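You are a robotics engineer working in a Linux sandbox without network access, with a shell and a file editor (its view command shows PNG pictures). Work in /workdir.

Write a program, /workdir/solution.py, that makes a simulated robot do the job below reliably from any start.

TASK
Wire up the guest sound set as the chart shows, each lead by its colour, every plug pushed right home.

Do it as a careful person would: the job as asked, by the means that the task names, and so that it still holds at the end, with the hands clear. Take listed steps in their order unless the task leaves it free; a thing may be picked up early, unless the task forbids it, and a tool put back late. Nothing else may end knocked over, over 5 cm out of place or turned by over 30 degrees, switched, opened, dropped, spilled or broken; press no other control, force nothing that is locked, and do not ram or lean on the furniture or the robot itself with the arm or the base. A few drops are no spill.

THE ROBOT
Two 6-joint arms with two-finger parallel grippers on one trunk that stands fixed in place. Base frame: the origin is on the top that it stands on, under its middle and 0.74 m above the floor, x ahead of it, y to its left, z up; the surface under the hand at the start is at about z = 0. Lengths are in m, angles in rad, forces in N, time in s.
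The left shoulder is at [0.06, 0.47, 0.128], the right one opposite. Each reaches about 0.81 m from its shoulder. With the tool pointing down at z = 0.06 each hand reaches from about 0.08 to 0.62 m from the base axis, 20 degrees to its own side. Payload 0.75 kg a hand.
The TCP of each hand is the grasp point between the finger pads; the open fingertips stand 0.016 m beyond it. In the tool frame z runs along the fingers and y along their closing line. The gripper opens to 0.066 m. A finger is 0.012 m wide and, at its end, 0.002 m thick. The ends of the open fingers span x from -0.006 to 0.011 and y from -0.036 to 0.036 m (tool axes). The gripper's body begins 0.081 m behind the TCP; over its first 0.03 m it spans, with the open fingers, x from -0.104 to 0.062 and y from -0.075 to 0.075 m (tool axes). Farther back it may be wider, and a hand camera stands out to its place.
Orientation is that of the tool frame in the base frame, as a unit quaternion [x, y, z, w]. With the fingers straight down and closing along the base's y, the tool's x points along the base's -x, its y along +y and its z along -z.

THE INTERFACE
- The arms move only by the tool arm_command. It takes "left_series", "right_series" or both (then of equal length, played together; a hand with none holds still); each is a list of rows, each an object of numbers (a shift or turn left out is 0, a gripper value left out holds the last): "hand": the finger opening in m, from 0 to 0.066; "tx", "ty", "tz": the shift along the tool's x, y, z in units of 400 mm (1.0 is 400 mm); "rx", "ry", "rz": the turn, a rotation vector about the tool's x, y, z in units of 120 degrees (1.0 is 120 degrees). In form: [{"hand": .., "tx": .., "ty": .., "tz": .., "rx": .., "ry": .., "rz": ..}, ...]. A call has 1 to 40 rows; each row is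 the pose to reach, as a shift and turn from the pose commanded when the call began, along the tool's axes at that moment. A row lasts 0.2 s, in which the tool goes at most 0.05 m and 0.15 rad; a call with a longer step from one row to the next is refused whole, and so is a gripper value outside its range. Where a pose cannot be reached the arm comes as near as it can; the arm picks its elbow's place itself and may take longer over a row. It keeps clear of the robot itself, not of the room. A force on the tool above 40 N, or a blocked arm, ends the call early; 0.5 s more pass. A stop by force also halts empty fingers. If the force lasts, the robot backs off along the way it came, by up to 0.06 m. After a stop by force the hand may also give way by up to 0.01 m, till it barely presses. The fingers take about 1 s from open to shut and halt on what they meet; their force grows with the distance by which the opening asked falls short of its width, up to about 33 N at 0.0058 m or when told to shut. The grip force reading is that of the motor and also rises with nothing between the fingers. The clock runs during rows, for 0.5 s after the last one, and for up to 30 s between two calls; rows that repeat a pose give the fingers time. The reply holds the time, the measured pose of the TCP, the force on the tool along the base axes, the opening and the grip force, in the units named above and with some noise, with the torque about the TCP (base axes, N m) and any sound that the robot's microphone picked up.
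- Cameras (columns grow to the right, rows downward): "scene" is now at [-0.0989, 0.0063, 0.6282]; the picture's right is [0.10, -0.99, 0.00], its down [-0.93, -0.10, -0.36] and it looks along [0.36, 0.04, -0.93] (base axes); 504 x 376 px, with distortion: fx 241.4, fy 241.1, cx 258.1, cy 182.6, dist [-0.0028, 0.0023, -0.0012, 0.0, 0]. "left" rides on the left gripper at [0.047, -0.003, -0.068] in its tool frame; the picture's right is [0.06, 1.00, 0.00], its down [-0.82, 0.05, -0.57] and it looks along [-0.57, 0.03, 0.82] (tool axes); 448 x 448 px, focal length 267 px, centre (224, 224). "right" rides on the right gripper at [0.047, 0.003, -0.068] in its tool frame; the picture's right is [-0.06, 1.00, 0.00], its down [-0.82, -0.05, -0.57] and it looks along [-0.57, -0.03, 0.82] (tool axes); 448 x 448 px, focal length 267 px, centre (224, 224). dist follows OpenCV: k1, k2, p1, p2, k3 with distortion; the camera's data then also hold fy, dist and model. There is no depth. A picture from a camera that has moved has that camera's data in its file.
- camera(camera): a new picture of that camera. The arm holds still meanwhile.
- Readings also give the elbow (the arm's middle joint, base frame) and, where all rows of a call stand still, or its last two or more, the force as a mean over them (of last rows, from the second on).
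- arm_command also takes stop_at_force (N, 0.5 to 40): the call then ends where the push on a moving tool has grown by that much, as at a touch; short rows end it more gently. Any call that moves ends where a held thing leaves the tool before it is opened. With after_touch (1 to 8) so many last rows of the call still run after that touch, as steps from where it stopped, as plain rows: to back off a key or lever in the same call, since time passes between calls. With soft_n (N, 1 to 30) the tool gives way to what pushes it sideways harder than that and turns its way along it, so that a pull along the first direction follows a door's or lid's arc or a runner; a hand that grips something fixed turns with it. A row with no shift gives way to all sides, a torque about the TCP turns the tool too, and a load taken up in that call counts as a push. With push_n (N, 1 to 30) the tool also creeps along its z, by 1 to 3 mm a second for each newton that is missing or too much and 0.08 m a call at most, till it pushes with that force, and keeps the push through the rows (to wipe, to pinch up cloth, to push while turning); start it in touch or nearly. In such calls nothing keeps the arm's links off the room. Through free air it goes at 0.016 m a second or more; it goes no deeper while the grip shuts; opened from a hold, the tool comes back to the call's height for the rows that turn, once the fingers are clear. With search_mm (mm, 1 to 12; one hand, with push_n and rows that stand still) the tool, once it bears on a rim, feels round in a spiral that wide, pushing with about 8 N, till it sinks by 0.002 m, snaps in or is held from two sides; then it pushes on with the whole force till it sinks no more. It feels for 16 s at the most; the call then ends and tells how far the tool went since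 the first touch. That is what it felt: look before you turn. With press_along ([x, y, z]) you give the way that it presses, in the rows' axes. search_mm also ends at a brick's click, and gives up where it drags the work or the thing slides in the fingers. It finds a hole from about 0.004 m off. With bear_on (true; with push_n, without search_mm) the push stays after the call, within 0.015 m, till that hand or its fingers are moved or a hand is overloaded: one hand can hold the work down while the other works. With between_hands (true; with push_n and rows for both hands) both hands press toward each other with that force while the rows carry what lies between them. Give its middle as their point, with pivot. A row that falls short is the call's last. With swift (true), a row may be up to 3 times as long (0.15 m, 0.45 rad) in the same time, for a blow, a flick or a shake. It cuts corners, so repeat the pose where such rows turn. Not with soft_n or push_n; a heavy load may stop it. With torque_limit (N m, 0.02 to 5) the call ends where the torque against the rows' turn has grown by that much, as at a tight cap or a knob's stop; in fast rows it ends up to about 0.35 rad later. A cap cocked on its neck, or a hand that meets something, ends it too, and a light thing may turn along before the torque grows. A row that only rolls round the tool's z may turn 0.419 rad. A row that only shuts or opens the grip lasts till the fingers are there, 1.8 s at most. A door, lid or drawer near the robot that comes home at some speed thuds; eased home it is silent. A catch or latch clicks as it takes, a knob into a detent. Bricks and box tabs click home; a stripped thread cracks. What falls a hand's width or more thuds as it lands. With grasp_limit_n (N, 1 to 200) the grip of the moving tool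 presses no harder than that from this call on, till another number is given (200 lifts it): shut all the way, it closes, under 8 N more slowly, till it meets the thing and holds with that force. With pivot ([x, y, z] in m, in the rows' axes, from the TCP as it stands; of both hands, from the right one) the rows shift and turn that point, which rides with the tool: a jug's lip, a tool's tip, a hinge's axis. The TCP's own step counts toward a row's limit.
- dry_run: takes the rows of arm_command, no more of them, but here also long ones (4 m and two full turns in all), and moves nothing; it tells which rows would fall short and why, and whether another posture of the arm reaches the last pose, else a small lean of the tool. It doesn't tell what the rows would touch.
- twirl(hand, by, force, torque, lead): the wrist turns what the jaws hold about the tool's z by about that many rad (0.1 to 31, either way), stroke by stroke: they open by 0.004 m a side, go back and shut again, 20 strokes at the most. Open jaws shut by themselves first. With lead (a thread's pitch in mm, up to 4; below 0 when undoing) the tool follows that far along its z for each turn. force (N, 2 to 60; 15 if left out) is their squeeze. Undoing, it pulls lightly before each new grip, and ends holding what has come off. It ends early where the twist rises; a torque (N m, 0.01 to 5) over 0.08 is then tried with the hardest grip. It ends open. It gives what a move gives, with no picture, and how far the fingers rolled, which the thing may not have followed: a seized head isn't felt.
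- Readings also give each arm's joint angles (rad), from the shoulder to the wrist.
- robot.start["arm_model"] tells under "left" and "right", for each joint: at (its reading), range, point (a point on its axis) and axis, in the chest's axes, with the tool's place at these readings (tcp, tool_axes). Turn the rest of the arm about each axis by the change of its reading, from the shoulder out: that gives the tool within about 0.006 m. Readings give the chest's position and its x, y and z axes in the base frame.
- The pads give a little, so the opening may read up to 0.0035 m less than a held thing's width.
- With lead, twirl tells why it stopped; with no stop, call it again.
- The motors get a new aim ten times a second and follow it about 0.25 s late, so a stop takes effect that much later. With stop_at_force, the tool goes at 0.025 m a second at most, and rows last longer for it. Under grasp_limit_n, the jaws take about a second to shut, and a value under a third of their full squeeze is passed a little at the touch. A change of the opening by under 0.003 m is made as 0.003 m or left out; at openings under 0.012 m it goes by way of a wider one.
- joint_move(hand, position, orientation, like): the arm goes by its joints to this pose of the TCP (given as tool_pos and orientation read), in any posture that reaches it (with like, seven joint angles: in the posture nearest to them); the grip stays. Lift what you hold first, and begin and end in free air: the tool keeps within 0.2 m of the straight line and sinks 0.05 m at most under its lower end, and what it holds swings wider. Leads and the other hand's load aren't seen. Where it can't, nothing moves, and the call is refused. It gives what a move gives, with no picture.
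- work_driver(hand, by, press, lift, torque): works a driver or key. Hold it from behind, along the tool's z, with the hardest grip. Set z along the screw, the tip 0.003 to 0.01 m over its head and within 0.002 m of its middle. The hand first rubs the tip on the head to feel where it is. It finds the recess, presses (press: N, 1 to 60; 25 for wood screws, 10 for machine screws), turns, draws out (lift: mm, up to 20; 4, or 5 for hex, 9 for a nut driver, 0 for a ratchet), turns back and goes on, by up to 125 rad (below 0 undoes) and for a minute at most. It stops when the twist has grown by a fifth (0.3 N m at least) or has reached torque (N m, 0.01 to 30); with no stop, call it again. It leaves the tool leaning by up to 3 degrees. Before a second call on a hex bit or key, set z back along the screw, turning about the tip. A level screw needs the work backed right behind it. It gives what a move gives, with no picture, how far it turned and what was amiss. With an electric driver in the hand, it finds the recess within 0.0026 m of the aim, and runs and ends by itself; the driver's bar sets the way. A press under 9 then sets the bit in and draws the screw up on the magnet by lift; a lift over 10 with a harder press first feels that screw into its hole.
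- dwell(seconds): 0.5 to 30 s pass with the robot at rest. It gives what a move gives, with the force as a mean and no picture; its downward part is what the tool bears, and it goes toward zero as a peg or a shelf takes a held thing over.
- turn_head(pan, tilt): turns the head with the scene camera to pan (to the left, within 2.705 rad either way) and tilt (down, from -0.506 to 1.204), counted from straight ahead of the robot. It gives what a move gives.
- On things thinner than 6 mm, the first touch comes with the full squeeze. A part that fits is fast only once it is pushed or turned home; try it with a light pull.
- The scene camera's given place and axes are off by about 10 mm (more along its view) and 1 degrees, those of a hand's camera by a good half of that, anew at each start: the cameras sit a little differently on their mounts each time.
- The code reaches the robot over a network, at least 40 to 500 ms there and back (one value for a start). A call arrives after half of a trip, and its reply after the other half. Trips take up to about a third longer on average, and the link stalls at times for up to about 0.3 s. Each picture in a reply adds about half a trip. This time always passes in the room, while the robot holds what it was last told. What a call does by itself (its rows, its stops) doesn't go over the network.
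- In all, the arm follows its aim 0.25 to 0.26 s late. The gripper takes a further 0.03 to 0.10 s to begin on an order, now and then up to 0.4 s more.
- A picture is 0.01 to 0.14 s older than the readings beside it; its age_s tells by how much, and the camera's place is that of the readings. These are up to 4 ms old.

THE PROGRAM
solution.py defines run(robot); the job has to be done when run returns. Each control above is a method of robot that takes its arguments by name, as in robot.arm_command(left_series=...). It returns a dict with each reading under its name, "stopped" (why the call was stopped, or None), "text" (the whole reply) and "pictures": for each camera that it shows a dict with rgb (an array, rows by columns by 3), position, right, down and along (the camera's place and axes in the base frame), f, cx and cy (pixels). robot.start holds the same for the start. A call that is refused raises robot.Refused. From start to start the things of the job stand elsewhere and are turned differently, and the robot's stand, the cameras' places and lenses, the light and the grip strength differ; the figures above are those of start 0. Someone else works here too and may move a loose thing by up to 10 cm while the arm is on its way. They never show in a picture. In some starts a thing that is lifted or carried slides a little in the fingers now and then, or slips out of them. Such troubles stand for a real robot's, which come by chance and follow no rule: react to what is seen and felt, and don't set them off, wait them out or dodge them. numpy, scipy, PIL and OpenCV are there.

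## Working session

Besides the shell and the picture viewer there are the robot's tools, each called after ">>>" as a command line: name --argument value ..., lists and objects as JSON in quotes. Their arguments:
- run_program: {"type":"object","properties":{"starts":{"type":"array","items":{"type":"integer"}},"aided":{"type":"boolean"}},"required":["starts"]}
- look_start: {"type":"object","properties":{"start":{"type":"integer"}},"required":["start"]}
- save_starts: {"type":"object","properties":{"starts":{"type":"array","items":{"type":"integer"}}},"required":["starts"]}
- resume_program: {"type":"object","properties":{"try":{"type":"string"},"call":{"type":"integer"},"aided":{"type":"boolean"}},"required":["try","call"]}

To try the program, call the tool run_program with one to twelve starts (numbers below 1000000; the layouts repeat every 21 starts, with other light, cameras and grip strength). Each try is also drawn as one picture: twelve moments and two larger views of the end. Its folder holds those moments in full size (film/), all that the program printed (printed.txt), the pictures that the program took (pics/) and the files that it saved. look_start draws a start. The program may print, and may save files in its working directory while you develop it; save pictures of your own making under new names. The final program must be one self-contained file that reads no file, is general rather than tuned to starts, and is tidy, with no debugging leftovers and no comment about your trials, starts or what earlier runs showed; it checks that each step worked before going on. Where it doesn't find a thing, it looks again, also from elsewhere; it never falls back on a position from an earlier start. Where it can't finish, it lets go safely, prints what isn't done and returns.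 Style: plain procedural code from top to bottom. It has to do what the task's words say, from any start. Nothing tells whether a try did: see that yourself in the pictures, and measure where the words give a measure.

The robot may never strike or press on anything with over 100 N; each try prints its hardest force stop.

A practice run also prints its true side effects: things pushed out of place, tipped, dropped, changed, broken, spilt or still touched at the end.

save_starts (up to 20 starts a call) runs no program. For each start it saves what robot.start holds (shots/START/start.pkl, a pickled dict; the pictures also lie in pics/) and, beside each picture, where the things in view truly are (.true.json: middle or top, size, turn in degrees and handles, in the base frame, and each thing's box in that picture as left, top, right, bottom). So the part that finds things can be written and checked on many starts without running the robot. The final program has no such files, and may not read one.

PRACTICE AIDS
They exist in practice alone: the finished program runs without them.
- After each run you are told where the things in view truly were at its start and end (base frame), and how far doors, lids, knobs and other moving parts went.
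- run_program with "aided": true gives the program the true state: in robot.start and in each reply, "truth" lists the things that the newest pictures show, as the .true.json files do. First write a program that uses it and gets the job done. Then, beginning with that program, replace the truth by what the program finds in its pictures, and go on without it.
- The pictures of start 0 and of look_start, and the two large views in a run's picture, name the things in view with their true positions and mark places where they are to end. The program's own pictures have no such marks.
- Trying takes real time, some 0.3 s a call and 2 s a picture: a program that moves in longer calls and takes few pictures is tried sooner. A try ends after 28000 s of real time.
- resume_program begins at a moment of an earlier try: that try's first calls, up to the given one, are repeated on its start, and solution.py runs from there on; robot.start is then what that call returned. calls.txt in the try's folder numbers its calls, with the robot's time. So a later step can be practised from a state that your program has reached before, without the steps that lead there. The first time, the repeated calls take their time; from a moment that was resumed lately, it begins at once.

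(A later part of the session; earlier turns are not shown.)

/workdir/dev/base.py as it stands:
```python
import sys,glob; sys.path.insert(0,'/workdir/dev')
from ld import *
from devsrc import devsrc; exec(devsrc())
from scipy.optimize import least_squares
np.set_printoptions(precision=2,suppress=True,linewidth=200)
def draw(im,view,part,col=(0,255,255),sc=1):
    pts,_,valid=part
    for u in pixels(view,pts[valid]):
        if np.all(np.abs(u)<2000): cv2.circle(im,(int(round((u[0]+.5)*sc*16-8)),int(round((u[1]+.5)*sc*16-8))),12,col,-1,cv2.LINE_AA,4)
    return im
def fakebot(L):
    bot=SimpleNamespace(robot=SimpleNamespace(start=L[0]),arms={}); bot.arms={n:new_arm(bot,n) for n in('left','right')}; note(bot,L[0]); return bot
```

```bash
cd /workdir; cat src/00_head.py src/10_motion.py src/60_room.py
```

```text
"""Wires up the guest sound set: four leads, eight plugs, each steered home by the hand's camera."""

from itertools import cycle, islice, product
from types import SimpleNamespace

import cv2
import numpy as np
from scipy.spatial.transform import Rotation

UP = np.array([0.0, 0.0, 1.0])
JOINTS = [0, 1, 3, 4, 5, 6]
DEAD_BAND = np.array([0.0062, 0.0098, 0.0068, 0.0026, 0.0017, 0.0056])
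STIFFNESS = np.array([80.0, 200.0, 220.0, 42.0, 60.0, 20.0])
FINGER = np.array([[-0.0161, 0.0046, -0.03], [0.0007, 0.0, 0.016], [0.011, 0.0, 0.016], [0.0181, 0.0171, -0.02]])
PAD = np.array([0.006, 0.0, 0.016])
TRAVEL_HEIGHTS = {False: (0.09, 0.13, 0.2), True: (0.06, 0.085, 0.12)}
ELBOW_ROOM, ELBOW_BEND = 0.105, 0.75
HEAD_POSES = ((0.0, 1.08), (0.15, 0.95), (-0.15, 1.18), (-0.1, 0.85))
# Where a hand looks for plugs: so far before the interface, so far to its own side, and its heading in degrees.
LOOKOUTS = ((0.11, 0.22, -90), (0.2, 0.18, 10), (0.2, 0.05, -10), (0.05, 0.1, -130),
            (0.1, 0.1, 70), (0.11, -0.02, -90), (0.2, -0.15, -20))
EMPTY_GAP = 0.002
FOLLOW_THROUGH, HARDEST = 12.0, 33.0
SLACK_CORD = 0.45
MOUTH = 0.0025

# A box's frame: the middle of its front's lower edge, x into the box. Sockets are (label, y, kind).
BOX_DEPTH, BOX_ROUNDING, SOCKET_HEIGHT = 0.1, 0.0055, 0.0304
BOXES = {
    "jingle player": dict(paint="grey", push=12, width=0.11, height=0.0603, ring=0.00955, sockets=[("OUT", 0.0, "mini")]),
    "mic preamp": dict(paint="green", push=12, width=0.09, height=0.063, ring=0.01015, sockets=[("OUT", 0.0, "jack")]),
    "audio interface": dict(paint="black", push=22, width=0.24, height=0.067, ring=0.01035, sockets=[
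        ("AUX", 0.085, "mini"), ("MIC", 0.03, "jack"), ("PHONES", -0.03, "jack"), ("USB", -0.085, "flat")]),
    "headphone amp": dict(paint="orange", push=12, width=0.09, height=0.0635, ring=0.00995, sockets=[("IN", 0.0, "jack")]),
    "field recorder": dict(paint="grey", push=12, width=0.11, height=0.061, ring=0.01002, sockets=[("USB", 0.0, "flat")]),
}

# Where the chart draws the sockets, if its green panel is at -1 and its orange one at 1.
CHART_SOCKETS = (-1.67, -1.0, -0.45, -0.16, 0.15, 0.43, 1.0, 1.67)

# A plug's frame: the middle of its barrel's front, x along the pin. Sizes across are half sizes.
# home: how far the barrel may seem to stand off its box when the plug is right in.
BARREL, RELIEF = 0.03, 0.01
KINDS = {
    "mini": SimpleNamespace(flat=False, across=(0.0059, 0.0059), pin=0.014, hole=(0.00219, 0.00219), home=0.0006),
    "jack": SimpleNamespace(flat=False, across=(0.00685, 0.00685), pin=0.03, hole=(0.00363, 0.00363), home=0.0007),
    "flat": SimpleNamespace(flat=True, across=(0.00895, 0.0056), pin=0.009, hole=(0.00663, 0.00281), home=0.001),
}

# hue: the way from the table's colour in (log red/green, log blue/green); tint: weights that bring the colour out;
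# ink: the angle of that way, from the paper's colour, for its line on the chart.
COLOURS = {
    "red": SimpleNamespace(hue=(1.05, 0.24), tint=(1.0, -1.2, 0.0), ink=-0.03),
    "yellow": SimpleNamespace(hue=(0.0, -1.0), tint=(0.0, 1.0, -1.2), ink=-1.3),
    "blue": SimpleNamespace(hue=(-0.9, 0.87), tint=(-1.0, 0.0, 1.0), ink=1.98),
    "purple": SimpleNamespace(hue=(0.55, 1.34), tint=(0.0, -1.0, 1.0), ink=1.12),
}


class Trouble(Exception):
    """A step did not work out."""


# ---------------------------------------------------------------- arms

def turn(vector):
    return cv2.Rodrigues(np.asarray(vector, float))[0]


def turn_of(matrix):
    return Rotation.from_matrix(matrix).as_rotvec()


def unit(vector):
    return vector / np.linalg.norm(vector, axis=-1, keepdims=True)


def level(heading):
    return np.array([np.cos(heading), np.sin(heading), 0.0])


def heading_of(vector):
    return np.arctan2(vector[1], vector[0])


def wrap(angle):
    return (angle + np.pi) % (2 * np.pi) - np.pi


def tool_axes(heading, tilt, lean=0.0):
    """Fingers down, tipped forward by tilt; lean moves the wrist to the right of the heading."""
    ahead, side = level(heading), level(heading + np.pi / 2)
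    z = np.sin(tilt) * ahead - np.cos(tilt) * UP
    return turn(ahead * lean) @ np.column_stack([np.cross(side, z), side, z])


def new_arm(bot, name):
    model, chest = bot.robot.start["arm_model"][name], np.array(bot.robot.start["chest position"])
    return SimpleNamespace(
        name=name, side=1 if name == "left" else -1, band=DEAD_BAND, held=None, job=None, mount=None, wood=None, seen_at=None,
        slots=np.arange(6) + (0 if name == "left" else 6),
        at=np.array(model["at"])[JOINTS], range=np.array(model["range"])[JOINTS],
        point=np.array(model["point"])[JOINTS] + chest, axis=unit(np.array(model["axis"])[JOINTS]),
        tcp=np.array(model["tcp"]) + chest,
        axes=Rotation.from_matrix(np.array(model["tool_axes"]).T).as_matrix())


def note(bot, reply):
    """Keeps the readings of a reply."""
    for arm in bot.arms.values():
        if arm.name + "_tool_pos" in reply:
            arm.q = np.array(reply[arm.name + "_joint angles"])[JOINTS]
            arm.p = np.array(reply[arm.name + "_tool_pos"])
            arm.R = Rotation.from_quat(reply[arm.name + "_orientation"]).as_matrix()
            arm.gap = reply[arm.name + "_finger_gap"]
            arm.force = np.array(reply[arm.name + "_contact_force"])
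    bot.heard = str(reply.get("heard"))
    return reply


def forward(arm, q):
    """Tool place, tool axes, Jacobian and the joints' places at these joint angles."""
    R, t = np.eye(3), np.zeros(3)
    axes, points = np.empty((6, 3)), np.empty((6, 3))
    for i in range(6):
        axes[i], points[i] = R @ arm.axis[i], R @ arm.point[i] + t
        step = turn(axes[i] * (q[i] - arm.at[i]))
        R, t = step @ R, step @ (t - points[i]) + points[i]
    p = R @ arm.tcp + t
    return p, R @ arm.axes, np.vstack([np.cross(axes, p - points).T, axes.T]), points


def true_joints(bot, arm):
    return arm.q + bot.state[arm.slots]


def tool_pose(bot, arm):
    return forward(arm, true_joints(bot, arm))[:2]


def inverse(arm, p, R, q):
    """Joint angles near q for a pose, or None."""
    q = q.copy()
    for _ in range(30):
        here, axes, jacobian, _ = forward(arm, q)
        miss = np.r_[p - here, turn_of(R @ axes.T)]
        if np.abs(miss).max() < 2e-5:
            return q if np.all((q > arm.range[:, 0] + 0.02) & (q < arm.range[:, 1] - 0.02)) else None
        step = np.linalg.solve(jacobian.T @ jacobian + 1e-6 * np.eye(6), jacobian.T @ miss)
        q += step / max(1.0, np.abs(step).max() / 0.4)
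    return None


def sag(arm, q):
    """How far the motors' aims must lie off the joint angles to bear the arm's weight."""
    _, _, jacobian, points = forward(arm, q)
    axes = jacobian[3:].T
    lever = lambda joint, place: np.cross(axes[joint], place - points[joint])[2]
    hand = points[5]
    return np.array([0.0, 0.045 * lever(1, (points[2] + 2 * hand) / 3), 0.028 * lever(2, hand), 0.0, 0.0, 0.0])


def joint_path(arm, q, poses, step, wait=0):
    """Joint angles, one set a row, along straight lines through the poses; None if out of reach."""
    p0, R0 = forward(arm, q)[:2]
    path = []
    for p, R in poses:
        swing = turn_of(R @ R0.T)
        count = int(max(1, np.ceil(np.linalg.norm(p - p0) / step), np.ceil(np.linalg.norm(swing) / 0.11)))
        for k in range(1, count + 1):
            last, q = q, inverse(arm, p0 + (p - p0) * k / count, turn(swing * k / count) @ R0, q)
            if q is None or np.abs(q - last).max() > 0.7:
                return None
            path.append(q)
        path += [q] * wait * (count > 1 and p is not poses[-1][0])
        p0, R0 = p, R
    return path


def row_to(origin, pose, grip):
    offset = origin[1].T @ (pose[0] - origin[0]) / 0.4
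    swing = turn_of(origin[1].T @ pose[1]) / np.radians(120)
    row = dict(zip(("tx", "ty", "tz", "rx", "ry", "rz"), map(float, np.r_[offset, swing])))
    return row if grip is None else {**row, "hand": float(grip)}


def command(bot, arm, rows, **options):
    return note(bot, bot.robot.arm_command(**{arm.name + "_series": rows}, **options))


def drive(bot, arm, aims, grip=None, **options):
    """Takes the motors' aims through these joint angles; tells whether nothing stopped the arm."""
    pose_of = lambda q: forward(arm, q + sag(arm, q))[:2]
    last, origin, rows = arm.aim, pose_of(arm.aim), []
    for aim in aims:
        before, after = pose_of(last), pose_of(aim)
        if np.linalg.norm(after[0] - before[0]) > 0.048 or np.linalg.norm(turn_of(after[1] @ before[1].T)) > 0.145:
            rows.append(row_to(origin, pose_of((last + aim) / 2), grip))
        rows.append(row_to(origin, after, grip))
        last = aim
    stopped = command(bot, arm, rows + rows[-1:], **options)["stopped"]
    arm.aim = arm.q if stopped else last
    return not stopped


def follow(bot, arm, path, grip, **options):
    """Plays a joint path. Each joint's aim leads it by the dead band of its friction, which is learnt on the way."""
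    for first in range(0, len(path), 18):
        before = q = arm.q
        old = np.clip(arm.aim - q, -arm.band, arm.band)
        lead, aims = old, []
        for goal in np.array(path[first:first + 18]) - bot.state[arm.slots]:
            lead = np.where(np.abs(goal - q) > 0.0006, arm.band * np.sign(goal - q), lead)
            aims.append(goal + lead)
            q = goal
        if not drive(bot, arm, aims, grip, **options):
            return False
        if np.abs(q - before).max() < 0.08 and np.linalg.norm(arm.force) < 8:
            learnt = arm.band + 0.35 * (q - arm.q) * np.sign(lead) * (lead * old < 0)
            arm.band = np.clip(learnt, 0.7 * DEAD_BAND, 1.7 * DEAD_BAND)
        stuck = np.abs(arm.q - before) < 0.0008
        arm.aim = arm.q + np.clip(lead + np.where(stuck, q - arm.q, 0.0), -arm.band, arm.band)
    return True


def move(bot, arm, poses, grip=None, step=0.035, wait=0, **options):
    """Goes along straight lines through the poses; tells whether nothing stopped it."""
    path = joint_path(arm, true_joints(bot, arm), poses, step, wait)
    if path is None:
        raise Trouble("a pose is out of the %s arm's reach" % arm.name)
    return follow(bot, arm, path, grip, **options)


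def shift(bot, arm, by, **options):
    p, R = tool_pose(bot, arm)
    return move(bot, arm, [(p + by, R)], **options)


def set_grip(bot, arm, opening, force=200):
    command(bot, arm, [{"hand": float(opening)}], grasp_limit_n=force)


def spiral(arm, jacobian, way):
    """Changes of the motors' aims that take the tool round the line of its way, a little outward and back in."""
    angle = np.linspace(0, 6 * np.pi, 36)[:, None]
    shifts = 0.0018 * np.sin(angle / 6) * (np.cos(angle) * np.cross(way, UP) + np.sin(angle) * UP)
    turns = np.linalg.solve(jacobian, np.c_[shifts, 0 * shifts].T).T
    return turns + arm.band * np.clip(np.gradient(turns, axis=0) / 0.0004, -1, 1)


def relax(bot, arm, way):
    """Takes the strain of a push off the joints; tells whether something snapped meanwhile.

    Near its limit the robot may drop its aim by itself, so a short step back first shows whether it still pushes.
    """
    strain, heard = arm.aim - arm.q, ""
    if np.abs(strain).max() > 0.11:
        drive(bot, arm, [arm.aim - 0.15 * strain])
        heard = bot.heard
        if arm.force @ way > -7 and np.abs(arm.aim - arm.q).max() > 0.05:
            arm.aim = arm.aim - strain
    drive(bot, arm, np.linspace(arm.aim, arm.q, 4)[1:])
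    return "snap" in heard + bot.heard


def thrust(bot, arm, start, point, way, stride, far, most, mouth=-np.inf):
    """Pushes a point of the tool (tool frame) along a way that begins at a pose; tells whether something snapped.

    It ends with one firm stride after a snap, after going so far, or where the most force gets no farther. If it is
    held up before the mouth of a hole, it pushes lightly and feels round for it. The soft joints are aimed at the
    straight line, each strained by just its share of the force, so that the hand does not push sideways.
    """
    def come():
        p, R = tool_pose(bot, arm)
        return (p + R @ point - start[0] - start[1] @ point) @ way

    done, force, snapped, bot.pushed = come(), 0.0, False, True
    for _ in range(40):
        q = inverse(arm, start[0] + (done + stride) * way, start[1], true_joints(bot, arm))
        if q is None:
            break
        jacobian = forward(arm, q)[2]
        strain = jacobian.T @ np.r_[way, np.cross(start[1] @ point, way)] * force / STIFFNESS
        leads = [arm.band * np.clip(2 * np.linalg.solve(jacobian, np.r_[way, 0.0, 0.0, 0.0]), -1, 1)]
        if done < mouth and force > 2.5:
            leads = spiral(arm, jacobian, way)
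        free = drive(bot, arm, q - bot.state[arm.slots] + strain + leads)
        last, done, finished, snapped = done, come(), snapped, snapped or "snap" in bot.heard
        force = max(0.0, force + 3 * (last + stride - done) / stride)
        limit = FOLLOW_THROUGH if snapped else 8 if done < mouth else most
        if finished or not free or done > far or force > limit or np.linalg.norm(arm.force) > HARDEST:
            break
        if snapped:
            force = FOLLOW_THROUGH
    return relax(bot, arm, way) or snapped


# ---------------------------------------------------------------- keeping clear

def block(low, high, pitch):
    steps = [np.linspace(a, b, int(np.ceil((b - a) / pitch)) + 1) for a, b in zip(low, high)]
    return np.stack(np.meshgrid(*steps), -1).reshape(-1, 3)


def hand_points(gap):
    """Points on the fingers, the gripper's body, its camera and the wrist, in the tool frame."""
    depth = np.arange(0.0, 0.098, 0.004)[:, None]
    x = 0.0007 - 0.365 * depth + np.linspace(0, 1, 4) * (0.0103 + 0.565 * depth)
    fingers = [np.dstack(np.broadcast_arrays(x, side * (gap / 2 + 0.002 + 0.42 * depth), 0.016 - depth)).reshape(-1, 3)
               for side in (1, -1)]
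    return np.vstack(fingers + [block((-0.104, -0.075, -0.111), (0.062, 0.075, -0.081), 0.03),
                                block((0.03, -0.025, -0.1), (0.075, 0.025, -0.05), 0.025),
                                block((-0.04, -0.04, -0.2), (0.04, 0.04, -0.12), 0.04)])


def plug_points(kind):
    return block((-BARREL, -kind.across[0], -kind.across[1]), (kind.pin, *kind.across), 0.02)


def arm_points(arm, gap):
    """Points on the hand and on the plug that it holds."""
    held = [] if arm.held is None else [plug_points(arm.job.kind) @ arm.held[1].T + arm.held[0]]
    return np.vstack([hand_points(gap)] + held)


def room(bot, points):
    """How far the nearest of these points stays from the boxes, the plugs in them, the pole and the arms' feet."""
    x, y, z = points.T
    least = min((np.hypot(x, y) - np.interp(z, [0.058, 0.062, 0.1, 0.11], [0.05, 0.04, 0.04, 0.026])).min(),
                (np.hypot(x - 0.06, np.abs(y) - 0.47) - np.interp(z, [0.02, 0.03], [0.105, 0.07])).min())
    blocks = [(box_pose(bot.state[box.slots]), (front, -box.width / 2, -1.0), (BOX_DEPTH, box.width / 2, top))
              for box in bot.boxes.values() for front, top in ((0.0, box.height), (0.04, 0.08))]
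    blocks += [(socket_pose(bot, job.box, job.y), (-0.05, -0.009, -1.0), (0.0, 0.009, 0.007)) for job in bot.jobs if job.inside]
    for (p, R), low, high in blocks:
        local = (points - p) @ R
        beyond = np.maximum(low - local, local - high)
        least = min(least, (np.linalg.norm(np.maximum(beyond, 0), axis=1) + np.minimum(beyond.max(1), 0)).min())
    return least


def elbow_in(arm, q, more=0.0):
    """The left upper arm must not swing far out to the side, where the wall is."""
    return arm.side < 0 or 0.3 * np.sin(-q[1]) * np.sin(q[0]) + 0.057 * abs(np.cos(q[0])) < ELBOW_ROOM + more


def posture(arm, pose):
    """Joint angles for a pose, or None."""
    away = heading_of(pose[0] - arm.point[0])
    roll = wrap(heading_of(pose[1][:, 1]) - np.pi / 2 - away)
    q = inverse(arm, *pose, np.array([-away * arm.side, 0.1, 1.8, 0.0, 1.2, roll * arm.side]))
    return q if q is not None and elbow_in(arm, q) else None


def room_at(bot, pose, points):
    return room(bot, pose[0] + points @ pose[1].T)


def fits(bot, arm, pose, points, margin):
    return room_at(bot, pose, points) >= margin and posture(arm, pose) is not None


def passable(bot, arm, q, poses, points, margin):
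    path = joint_path(arm, q, poses, 0.015)
    return path is not None and all((elbow_in(arm, step, 0.005) or not elbow_in(arm, q))
                                    and room_at(bot, forward(arm, step), points) >= margin for step in path)


def swung_up(arm, q, by):
    """The tool's pose when the shoulder alone lifts it, which is in reach even for an outstretched arm."""
    return forward(arm, q + np.eye(6)[1] * by / forward(arm, q)[2][2, 1])[:2]


def ways_out(bot, arm, q, points, height):
    """Joint angles in the open, at least this high, to which a straight way leads from q."""
    p, R = forward(arm, q)[:2]
    rise, found = max(0.0, height - p[2]), []
    margin = min(0.008, room_at(bot, (p, R), points) - 0.002)
    upright = tool_axes(heading_of(R[:, 1]) - np.pi / 2, -0.17)
    top, ahead, inward = p + rise * UP, level(0.0), level(-arm.side * np.pi / 2)
    for pose in ((top, R), (p - rise * R[:, 2], R), (top - 0.02 * ahead, R), (top, upright),
                 (top + 0.025 * unit(p * [1, 1, 0]), R), (top - 0.02 * ahead + 0.03 * inward, upright),
                 (top + 0.04 * ahead + 0.04 * inward, upright), (top + 0.08 * inward, upright), swung_up(arm, q, rise)):
        if len(found) < 2 and room_at(bot, pose, points) >= 0.012 and passable(bot, arm, q, [pose], points, margin):
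            found.append(joint_path(arm, q, [pose], 0.015)[-1])
    return found


def find_route(bot, arm, goal, points, heights):
    """Poses that lead up, across and down to the goal with everything clear; or None."""
    start, end = true_joints(bot, arm), posture(arm, goal)
    for height in heights:
        for up in ways_out(bot, arm, start, points, height):
            for down in ways_out(bot, arm, end, points, height):
                first, last = forward(arm, up)[:2], forward(arm, down)[:2]
                middle = np.clip((first[0] + last[0]) / 2, [0.18, -0.25, height], [0.25, 0.25, height])
                neutral = [[(p, tool_axes(heading_of(p - arm.point[0]), 0.0))]
                           for p in (middle, np.array([0.2, 0.15 * arm.side, height]))]
                for via in [[], [(middle, first[1])], [(middle, last[1])]] + neutral:
                    if passable(bot, arm, up, via + [last], points, 0.01):
                        return [first] + via + [last, goal]
    return None


def travel(bot, arm, goals, grip, margin=0.01):
    """Goes to the first of the goals that has room and a free way; returns it, or None. With no grip, it carries a plug."""
    points = arm_points(arm, arm.gap if grip is None else grip)
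    for goal in goals:
        route = fits(bot, arm, goal, points, margin) and find_route(bot, arm, goal, points, TRAVEL_HEIGHTS[grip is None])
        if route:
            if not move(bot, arm, route, grip, wait=1):
                raise Trouble("the %s arm was stopped on its way" % arm.name)
            return goal
    return None


def park(bot, arm):
    goal = np.array([0.3, 0.42 * arm.side, 0.26]), tool_axes(0.0, 0.0)
    if np.linalg.norm(tool_pose(bot, arm)[0] - goal[0]) > 0.03 and travel(bot, arm, [goal], 0.04) is None:
        raise Trouble("the %s hand has no free way" % arm.name)


def leanings(tilts, leans):
    """Pairs of tilt and lean in radians; the earlier in their lists, the sooner."""
    pairs = sorted((i + j, j, tilt, side * lean) for i, tilt in enumerate(tilts) for j, lean in enumerate(leans)
                   for side in ((1, -1) if lean else (1,)))
    return [np.radians(pair[2:]) for pair in pairs]
```

```bash
cd /workdir; python3 dev/show.py 060_start970012 4 0.9 203-290; echo ok
```

```text
ok
```

View /workdir/view/m.png

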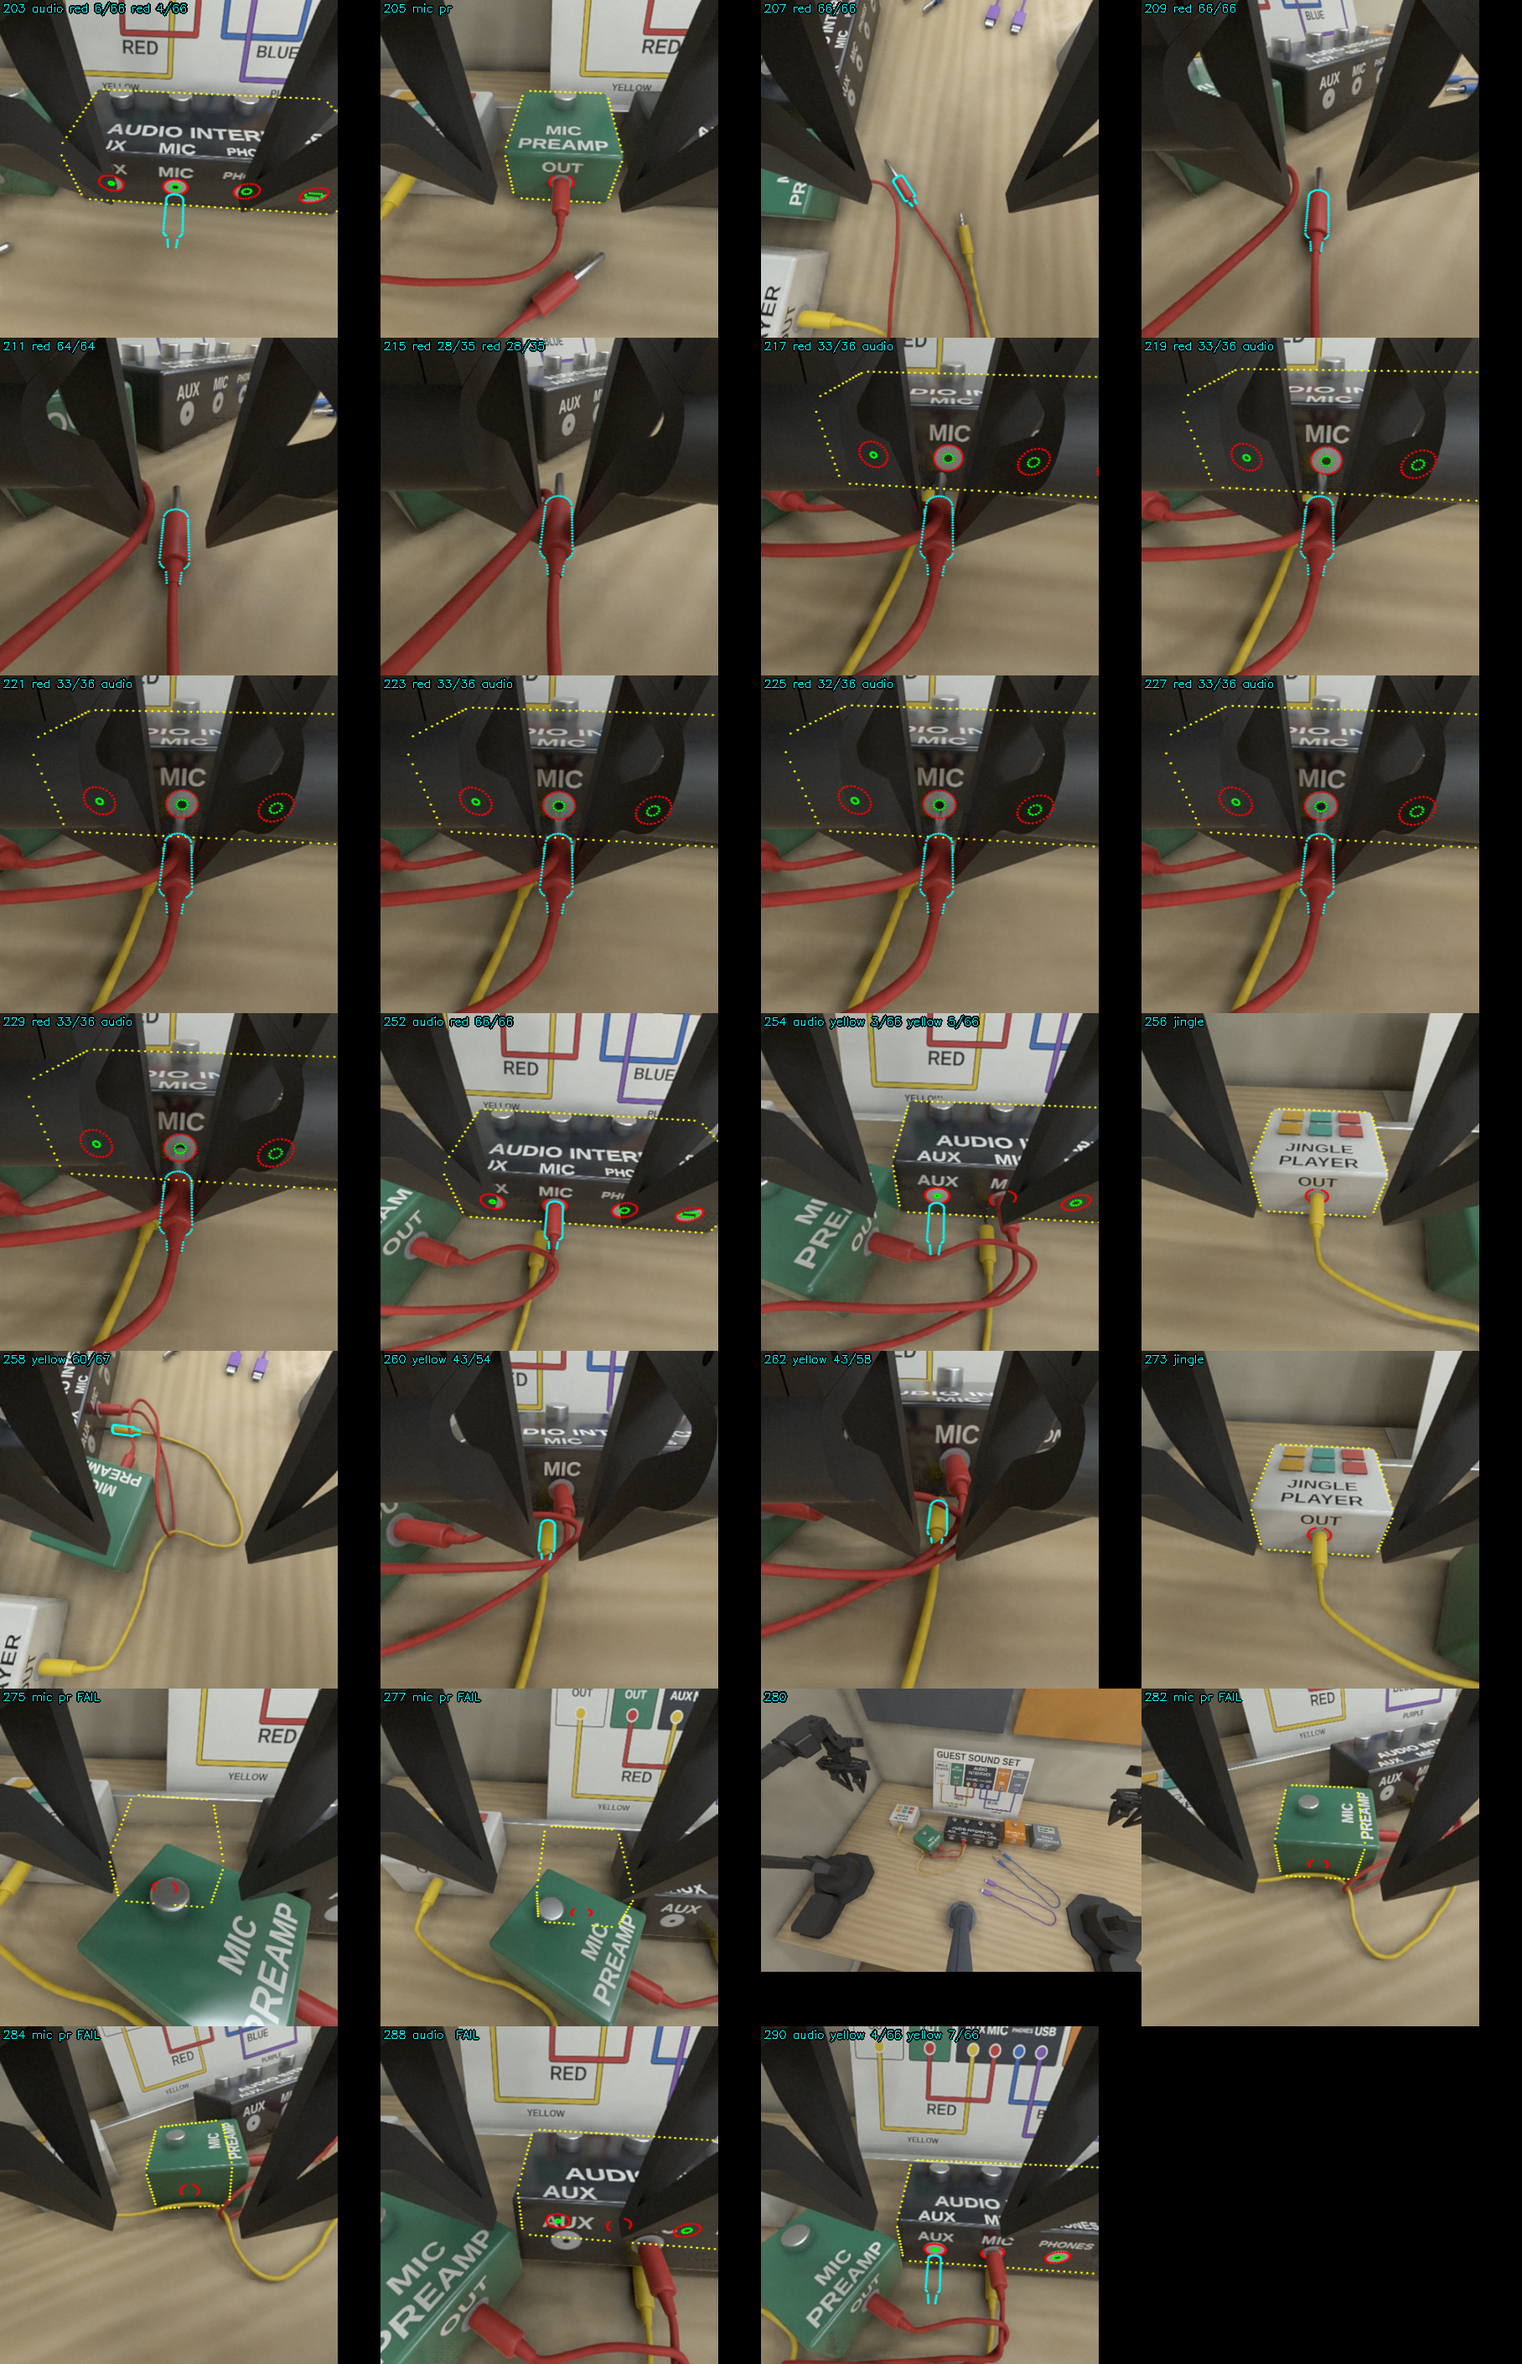

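```bash
cd /workdir; cat dev/base.py dev/devsrc.py dev/mk.sh dev/full.py; cat src/30_fingers.py; sed -n 1,75p src/20_edges.py
```

```text
import sys,glob; sys.path.insert(0,'/workdir/dev')
from ld import *
from devsrc import devsrc; exec(devsrc())
from scipy.optimize import least_squares
np.set_printoptions(precision=2,suppress=True,linewidth=200)
def draw(im,view,part,col=(0,255,255),sc=1):
    pts,_,valid=part
    for u in pixels(view,pts[valid]):
        if np.all(np.abs(u)<2000): cv2.circle(im,(int(round((u[0]+.5)*sc*16-8)),int(round((u[1]+.5)*sc*16-8))),12,col,-1,cv2.LINE_AA,4)
    return im
def fakebot(L):
    bot=SimpleNamespace(robot=SimpleNamespace(start=L[0]),arms={}); bot.arms={n:new_arm(bot,n) for n in('left','right')}; note(bot,L[0]); return bot
import glob
def devsrc():
    s=''.join(open(f).read() for f in sorted(glob.glob('/workdir/src/[0-9]*.py')))
    for a,b in (("    by_sockets = ","    view.report = (body, rings, holes, float(np.linalg.norm(whiten @ (x - mean))), outline(x))\n"),
                ("    return moved(x), hits / max","    view.plug_report = (hits, count, x, np.sqrt(np.diag(_)), outline(x))\n")):
        assert s.count(a)==1; s=s.replace(a,b+a)
    return s
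if __name__=='__main__': print(devsrc())
#!/bin/bash
cd /workdir; (python3 dev/devsrc.py; cat dev/logger.py "$@") > solution.py; python3 -m py_compile solution.py && rm -rf __pycache__
_run=run
def run(robot):
    robot=Spy(robot)
    try: _run(robot); robot.camera(camera='scene')
    except Exception: dbg('CRASH',traceback.format_exc()); raise
    finally: dump()
# ---------------------------------------------------------------- the hand's camera and fingers

def finger_corners(mount, gap, side):
    """A finger's outline, from its far edge round the tip to its near ridge, in the camera's frame."""
    return ((FINGER + [0, gap / 2, 0]) * [1, side, 1] - mount[0]) @ mount[1]


def finger_outline(mount, gap):
    parts = []
    for side in (1, -1):
        far, toe, heel, near = finger_corners(mount, gap, side)
        outward = -(far + near)
        parts += [straight_edge(far, 0.97 * toe + 0.03 * far, outward, 14),
                  straight_edge(0.88 * toe + 0.12 * heel, 0.12 * toe + 0.88 * heel, outward, 6),
                  straight_edge(0.97 * heel + 0.03 * near, near, outward, 14)]
    return joined(parts)


def finger_mask(view, mount, gap, margin=3):
    mask = np.zeros(view.rgb.shape[:2], np.uint8)
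    for side in (1, -1):
        far, toe, heel, near = pixels(view, finger_corners(mount, gap, side))
        far, near = toe + 900 * unit(far - toe), heel + 900 * unit(near - heel)
        cv2.fillPoly(mask, [np.round([far, toe, heel, near, far + near - toe]).astype(np.int32)], 1)
    return cv2.dilate(mask, np.ones((2 * margin + 1,) * 2, np.uint8)).astype(np.float32)


def fit_mount(view, given, gap):
    """The camera's true place and axes in the tool frame, from the outline of the dark fingers; or None."""
    dark = -3.3 * (view.smooth.mean(2) / 100) ** 1.5
    points, normals, _ = finger_outline(given, gap)
    normal = unit(pixels(view, points + 1e-4 * normals) - pixels(view, points))
    grid = np.stack(np.meshgrid(*[np.arange(-0.016, 0.0161, 0.0016)] * 3), -1).reshape(-1, 3)
    uv = pixels(view, points - (grid @ given[1])[:, None])
    contrast = np.clip(sample(dark, uv - 4 * normal) - sample(dark, uv + 4 * normal), -1, 3) * in_picture(view, uv)
    mount_of = lambda x: (given[0] + x[3:], given[1] @ turn(x[:3]))
    x, _, support = fit_outline(view, lambda x: [finger_outline(mount_of(x), gap)], [(dark, True, 0.4, 0.6)],
                                np.r_[0, 0, 0, grid[contrast.sum(1).argmax()]],
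                                lambda x: x / np.repeat([0.007, 0.005], 3), (7, 5, 3, 2, 2))
    return mount_of(x) if support[0][0] > 0.6 * support[0][1] > 20 else None


# ---------------------------------------------------------------- pictures

def make_view(picture):
    """A picture with its camera's place: R holds the picture's right, down and viewing direction."""
    rgb = picture["rgb"].astype(np.float32)
    axes = np.column_stack([picture["right"], picture["down"], picture["along"]])
    return SimpleNamespace(rgb=rgb, smooth=cv2.GaussianBlur(rgb, (0, 0), 0.7), f=picture["f"],
                           centre=np.array([picture["cx"], picture["cy"]]) - 0.5,
                           p=np.array(picture["position"], float), R=Rotation.from_matrix(axes).as_matrix())


def pixels(view, points):
    """Where points, given in the camera's own frame, show in the picture."""
    return points[..., :2] / np.maximum(points[..., 2:], 1e-3) * view.f + view.centre


def sample(image, uv):
    uv = uv.astype(np.float32)
    return cv2.remap(image, uv[..., 0], uv[..., 1], cv2.INTER_LINEAR, borderMode=cv2.BORDER_REPLICATE)


def in_picture(view, uv, border=2):
    rows, columns = view.rgb.shape[:2]
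    return np.all((uv > border) & (uv < np.array([columns, rows]) - 1 - border), axis=-1)


def find_edges(image, uv, normals, reach, signed):
    """Offset (px) and strength of the best edge on each normal; signed edges fall along it."""
    steps = np.arange(-reach - 1.5, reach + 1.51, 0.5)
    along = normals[:, ::-1] * [1, -1]
    line = uv[:, None] + steps[:, None] * normals[:, None]
    profile = sum(sample(image, line + k * along[:, None]) for k in (-1.0, 0.0, 1.0)) / 3
    fall = (profile[:, :-2] - profile[:, 2:]).reshape(len(uv), len(steps) - 2, -1)
    slope = np.maximum(fall.sum(2), 0) if signed else np.linalg.norm(fall, axis=2)
    peak = (slope[:, 1:-1] >= slope[:, :-2]) & (slope[:, 1:-1] > slope[:, 2:])
    score = peak * slope[:, 1:-1] * np.exp(-0.5 * (steps[2:-2] / (0.8 * reach + 0.5)) ** 2)
    k, n = score.argmax(1), np.arange(len(uv))
    a, b, c = slope[n, k], slope[n, k + 1], slope[n, k + 2]
    return steps[k + 2] + 0.25 * (a - c) / np.minimum(a - 2 * b + c, -1e-6), np.where(score[n, k] > 0, b, 0.0)


def fit_outline(view, outline, groups, start, prior, reaches, hidden=None):
    """Moves a model's parameters till its outline lies on the picture's edges.

    outline(x) gives, for each group, points and outward normals in the camera's frame and which of them
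    count; a group is (image, signed, least edge strength, pixel noise). prior(x) gives further residuals.
    Returns the parameters, their covariance and each group's (points on an edge, points in view).
    """
    x = np.array(start, float)
    for reach in reaches:
        marks, support = [], []
        for (points, normals, valid), (image, signed, least, noise) in zip(outline(x), groups):
            uv = pixels(view, points)
            normal = unit(pixels(view, points + 1e-4 * normals) - uv + 1e-12)
            valid = valid & in_picture(view, uv) & (points[:, 2] > 0.02)
            if hidden is not None:
                valid &= sample(hidden, uv[None])[0] < 0.01
            offset, strength = find_edges(image, uv, normal, reach, signed)
            weight = valid * np.clip(strength / least - 0.5, 0, 1)
            marks.append((uv + offset[:, None] * normal, normal, weight, np.full(len(uv), noise)))
            support.append((int(np.sum((weight > 0.3) & (np.abs(offset) < 0.5 + noise))), int(valid.sum())))
        goal, normal, weight, noise = (np.concatenate(part) for part in zip(*marks))

        def residuals(y):
            uv = pixels(view, np.concatenate([part[0] for part in outline(y)]))
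            return np.r_[((uv - goal) * normal).sum(1) / noise, prior(y)]

        miss = residuals(x)
        jacobian = np.column_stack([(residuals(x + 1e-6 * e) - miss) / 1e-6 for e in np.eye(len(x))])
        step = np.zeros(len(x))
        for _ in range(5):
            rest = (miss + jacobian @ step)[:len(goal)] * noise
            w = np.r_[weight / (1 + (rest / (0.3 * reach + 0.2)) ** 2) ** 2, np.ones(len(miss) - len(goal))]
            information = jacobian.T @ (jacobian * w[:, None])
            step = -np.linalg.solve(information, jacobian.T @ (w * miss))
```

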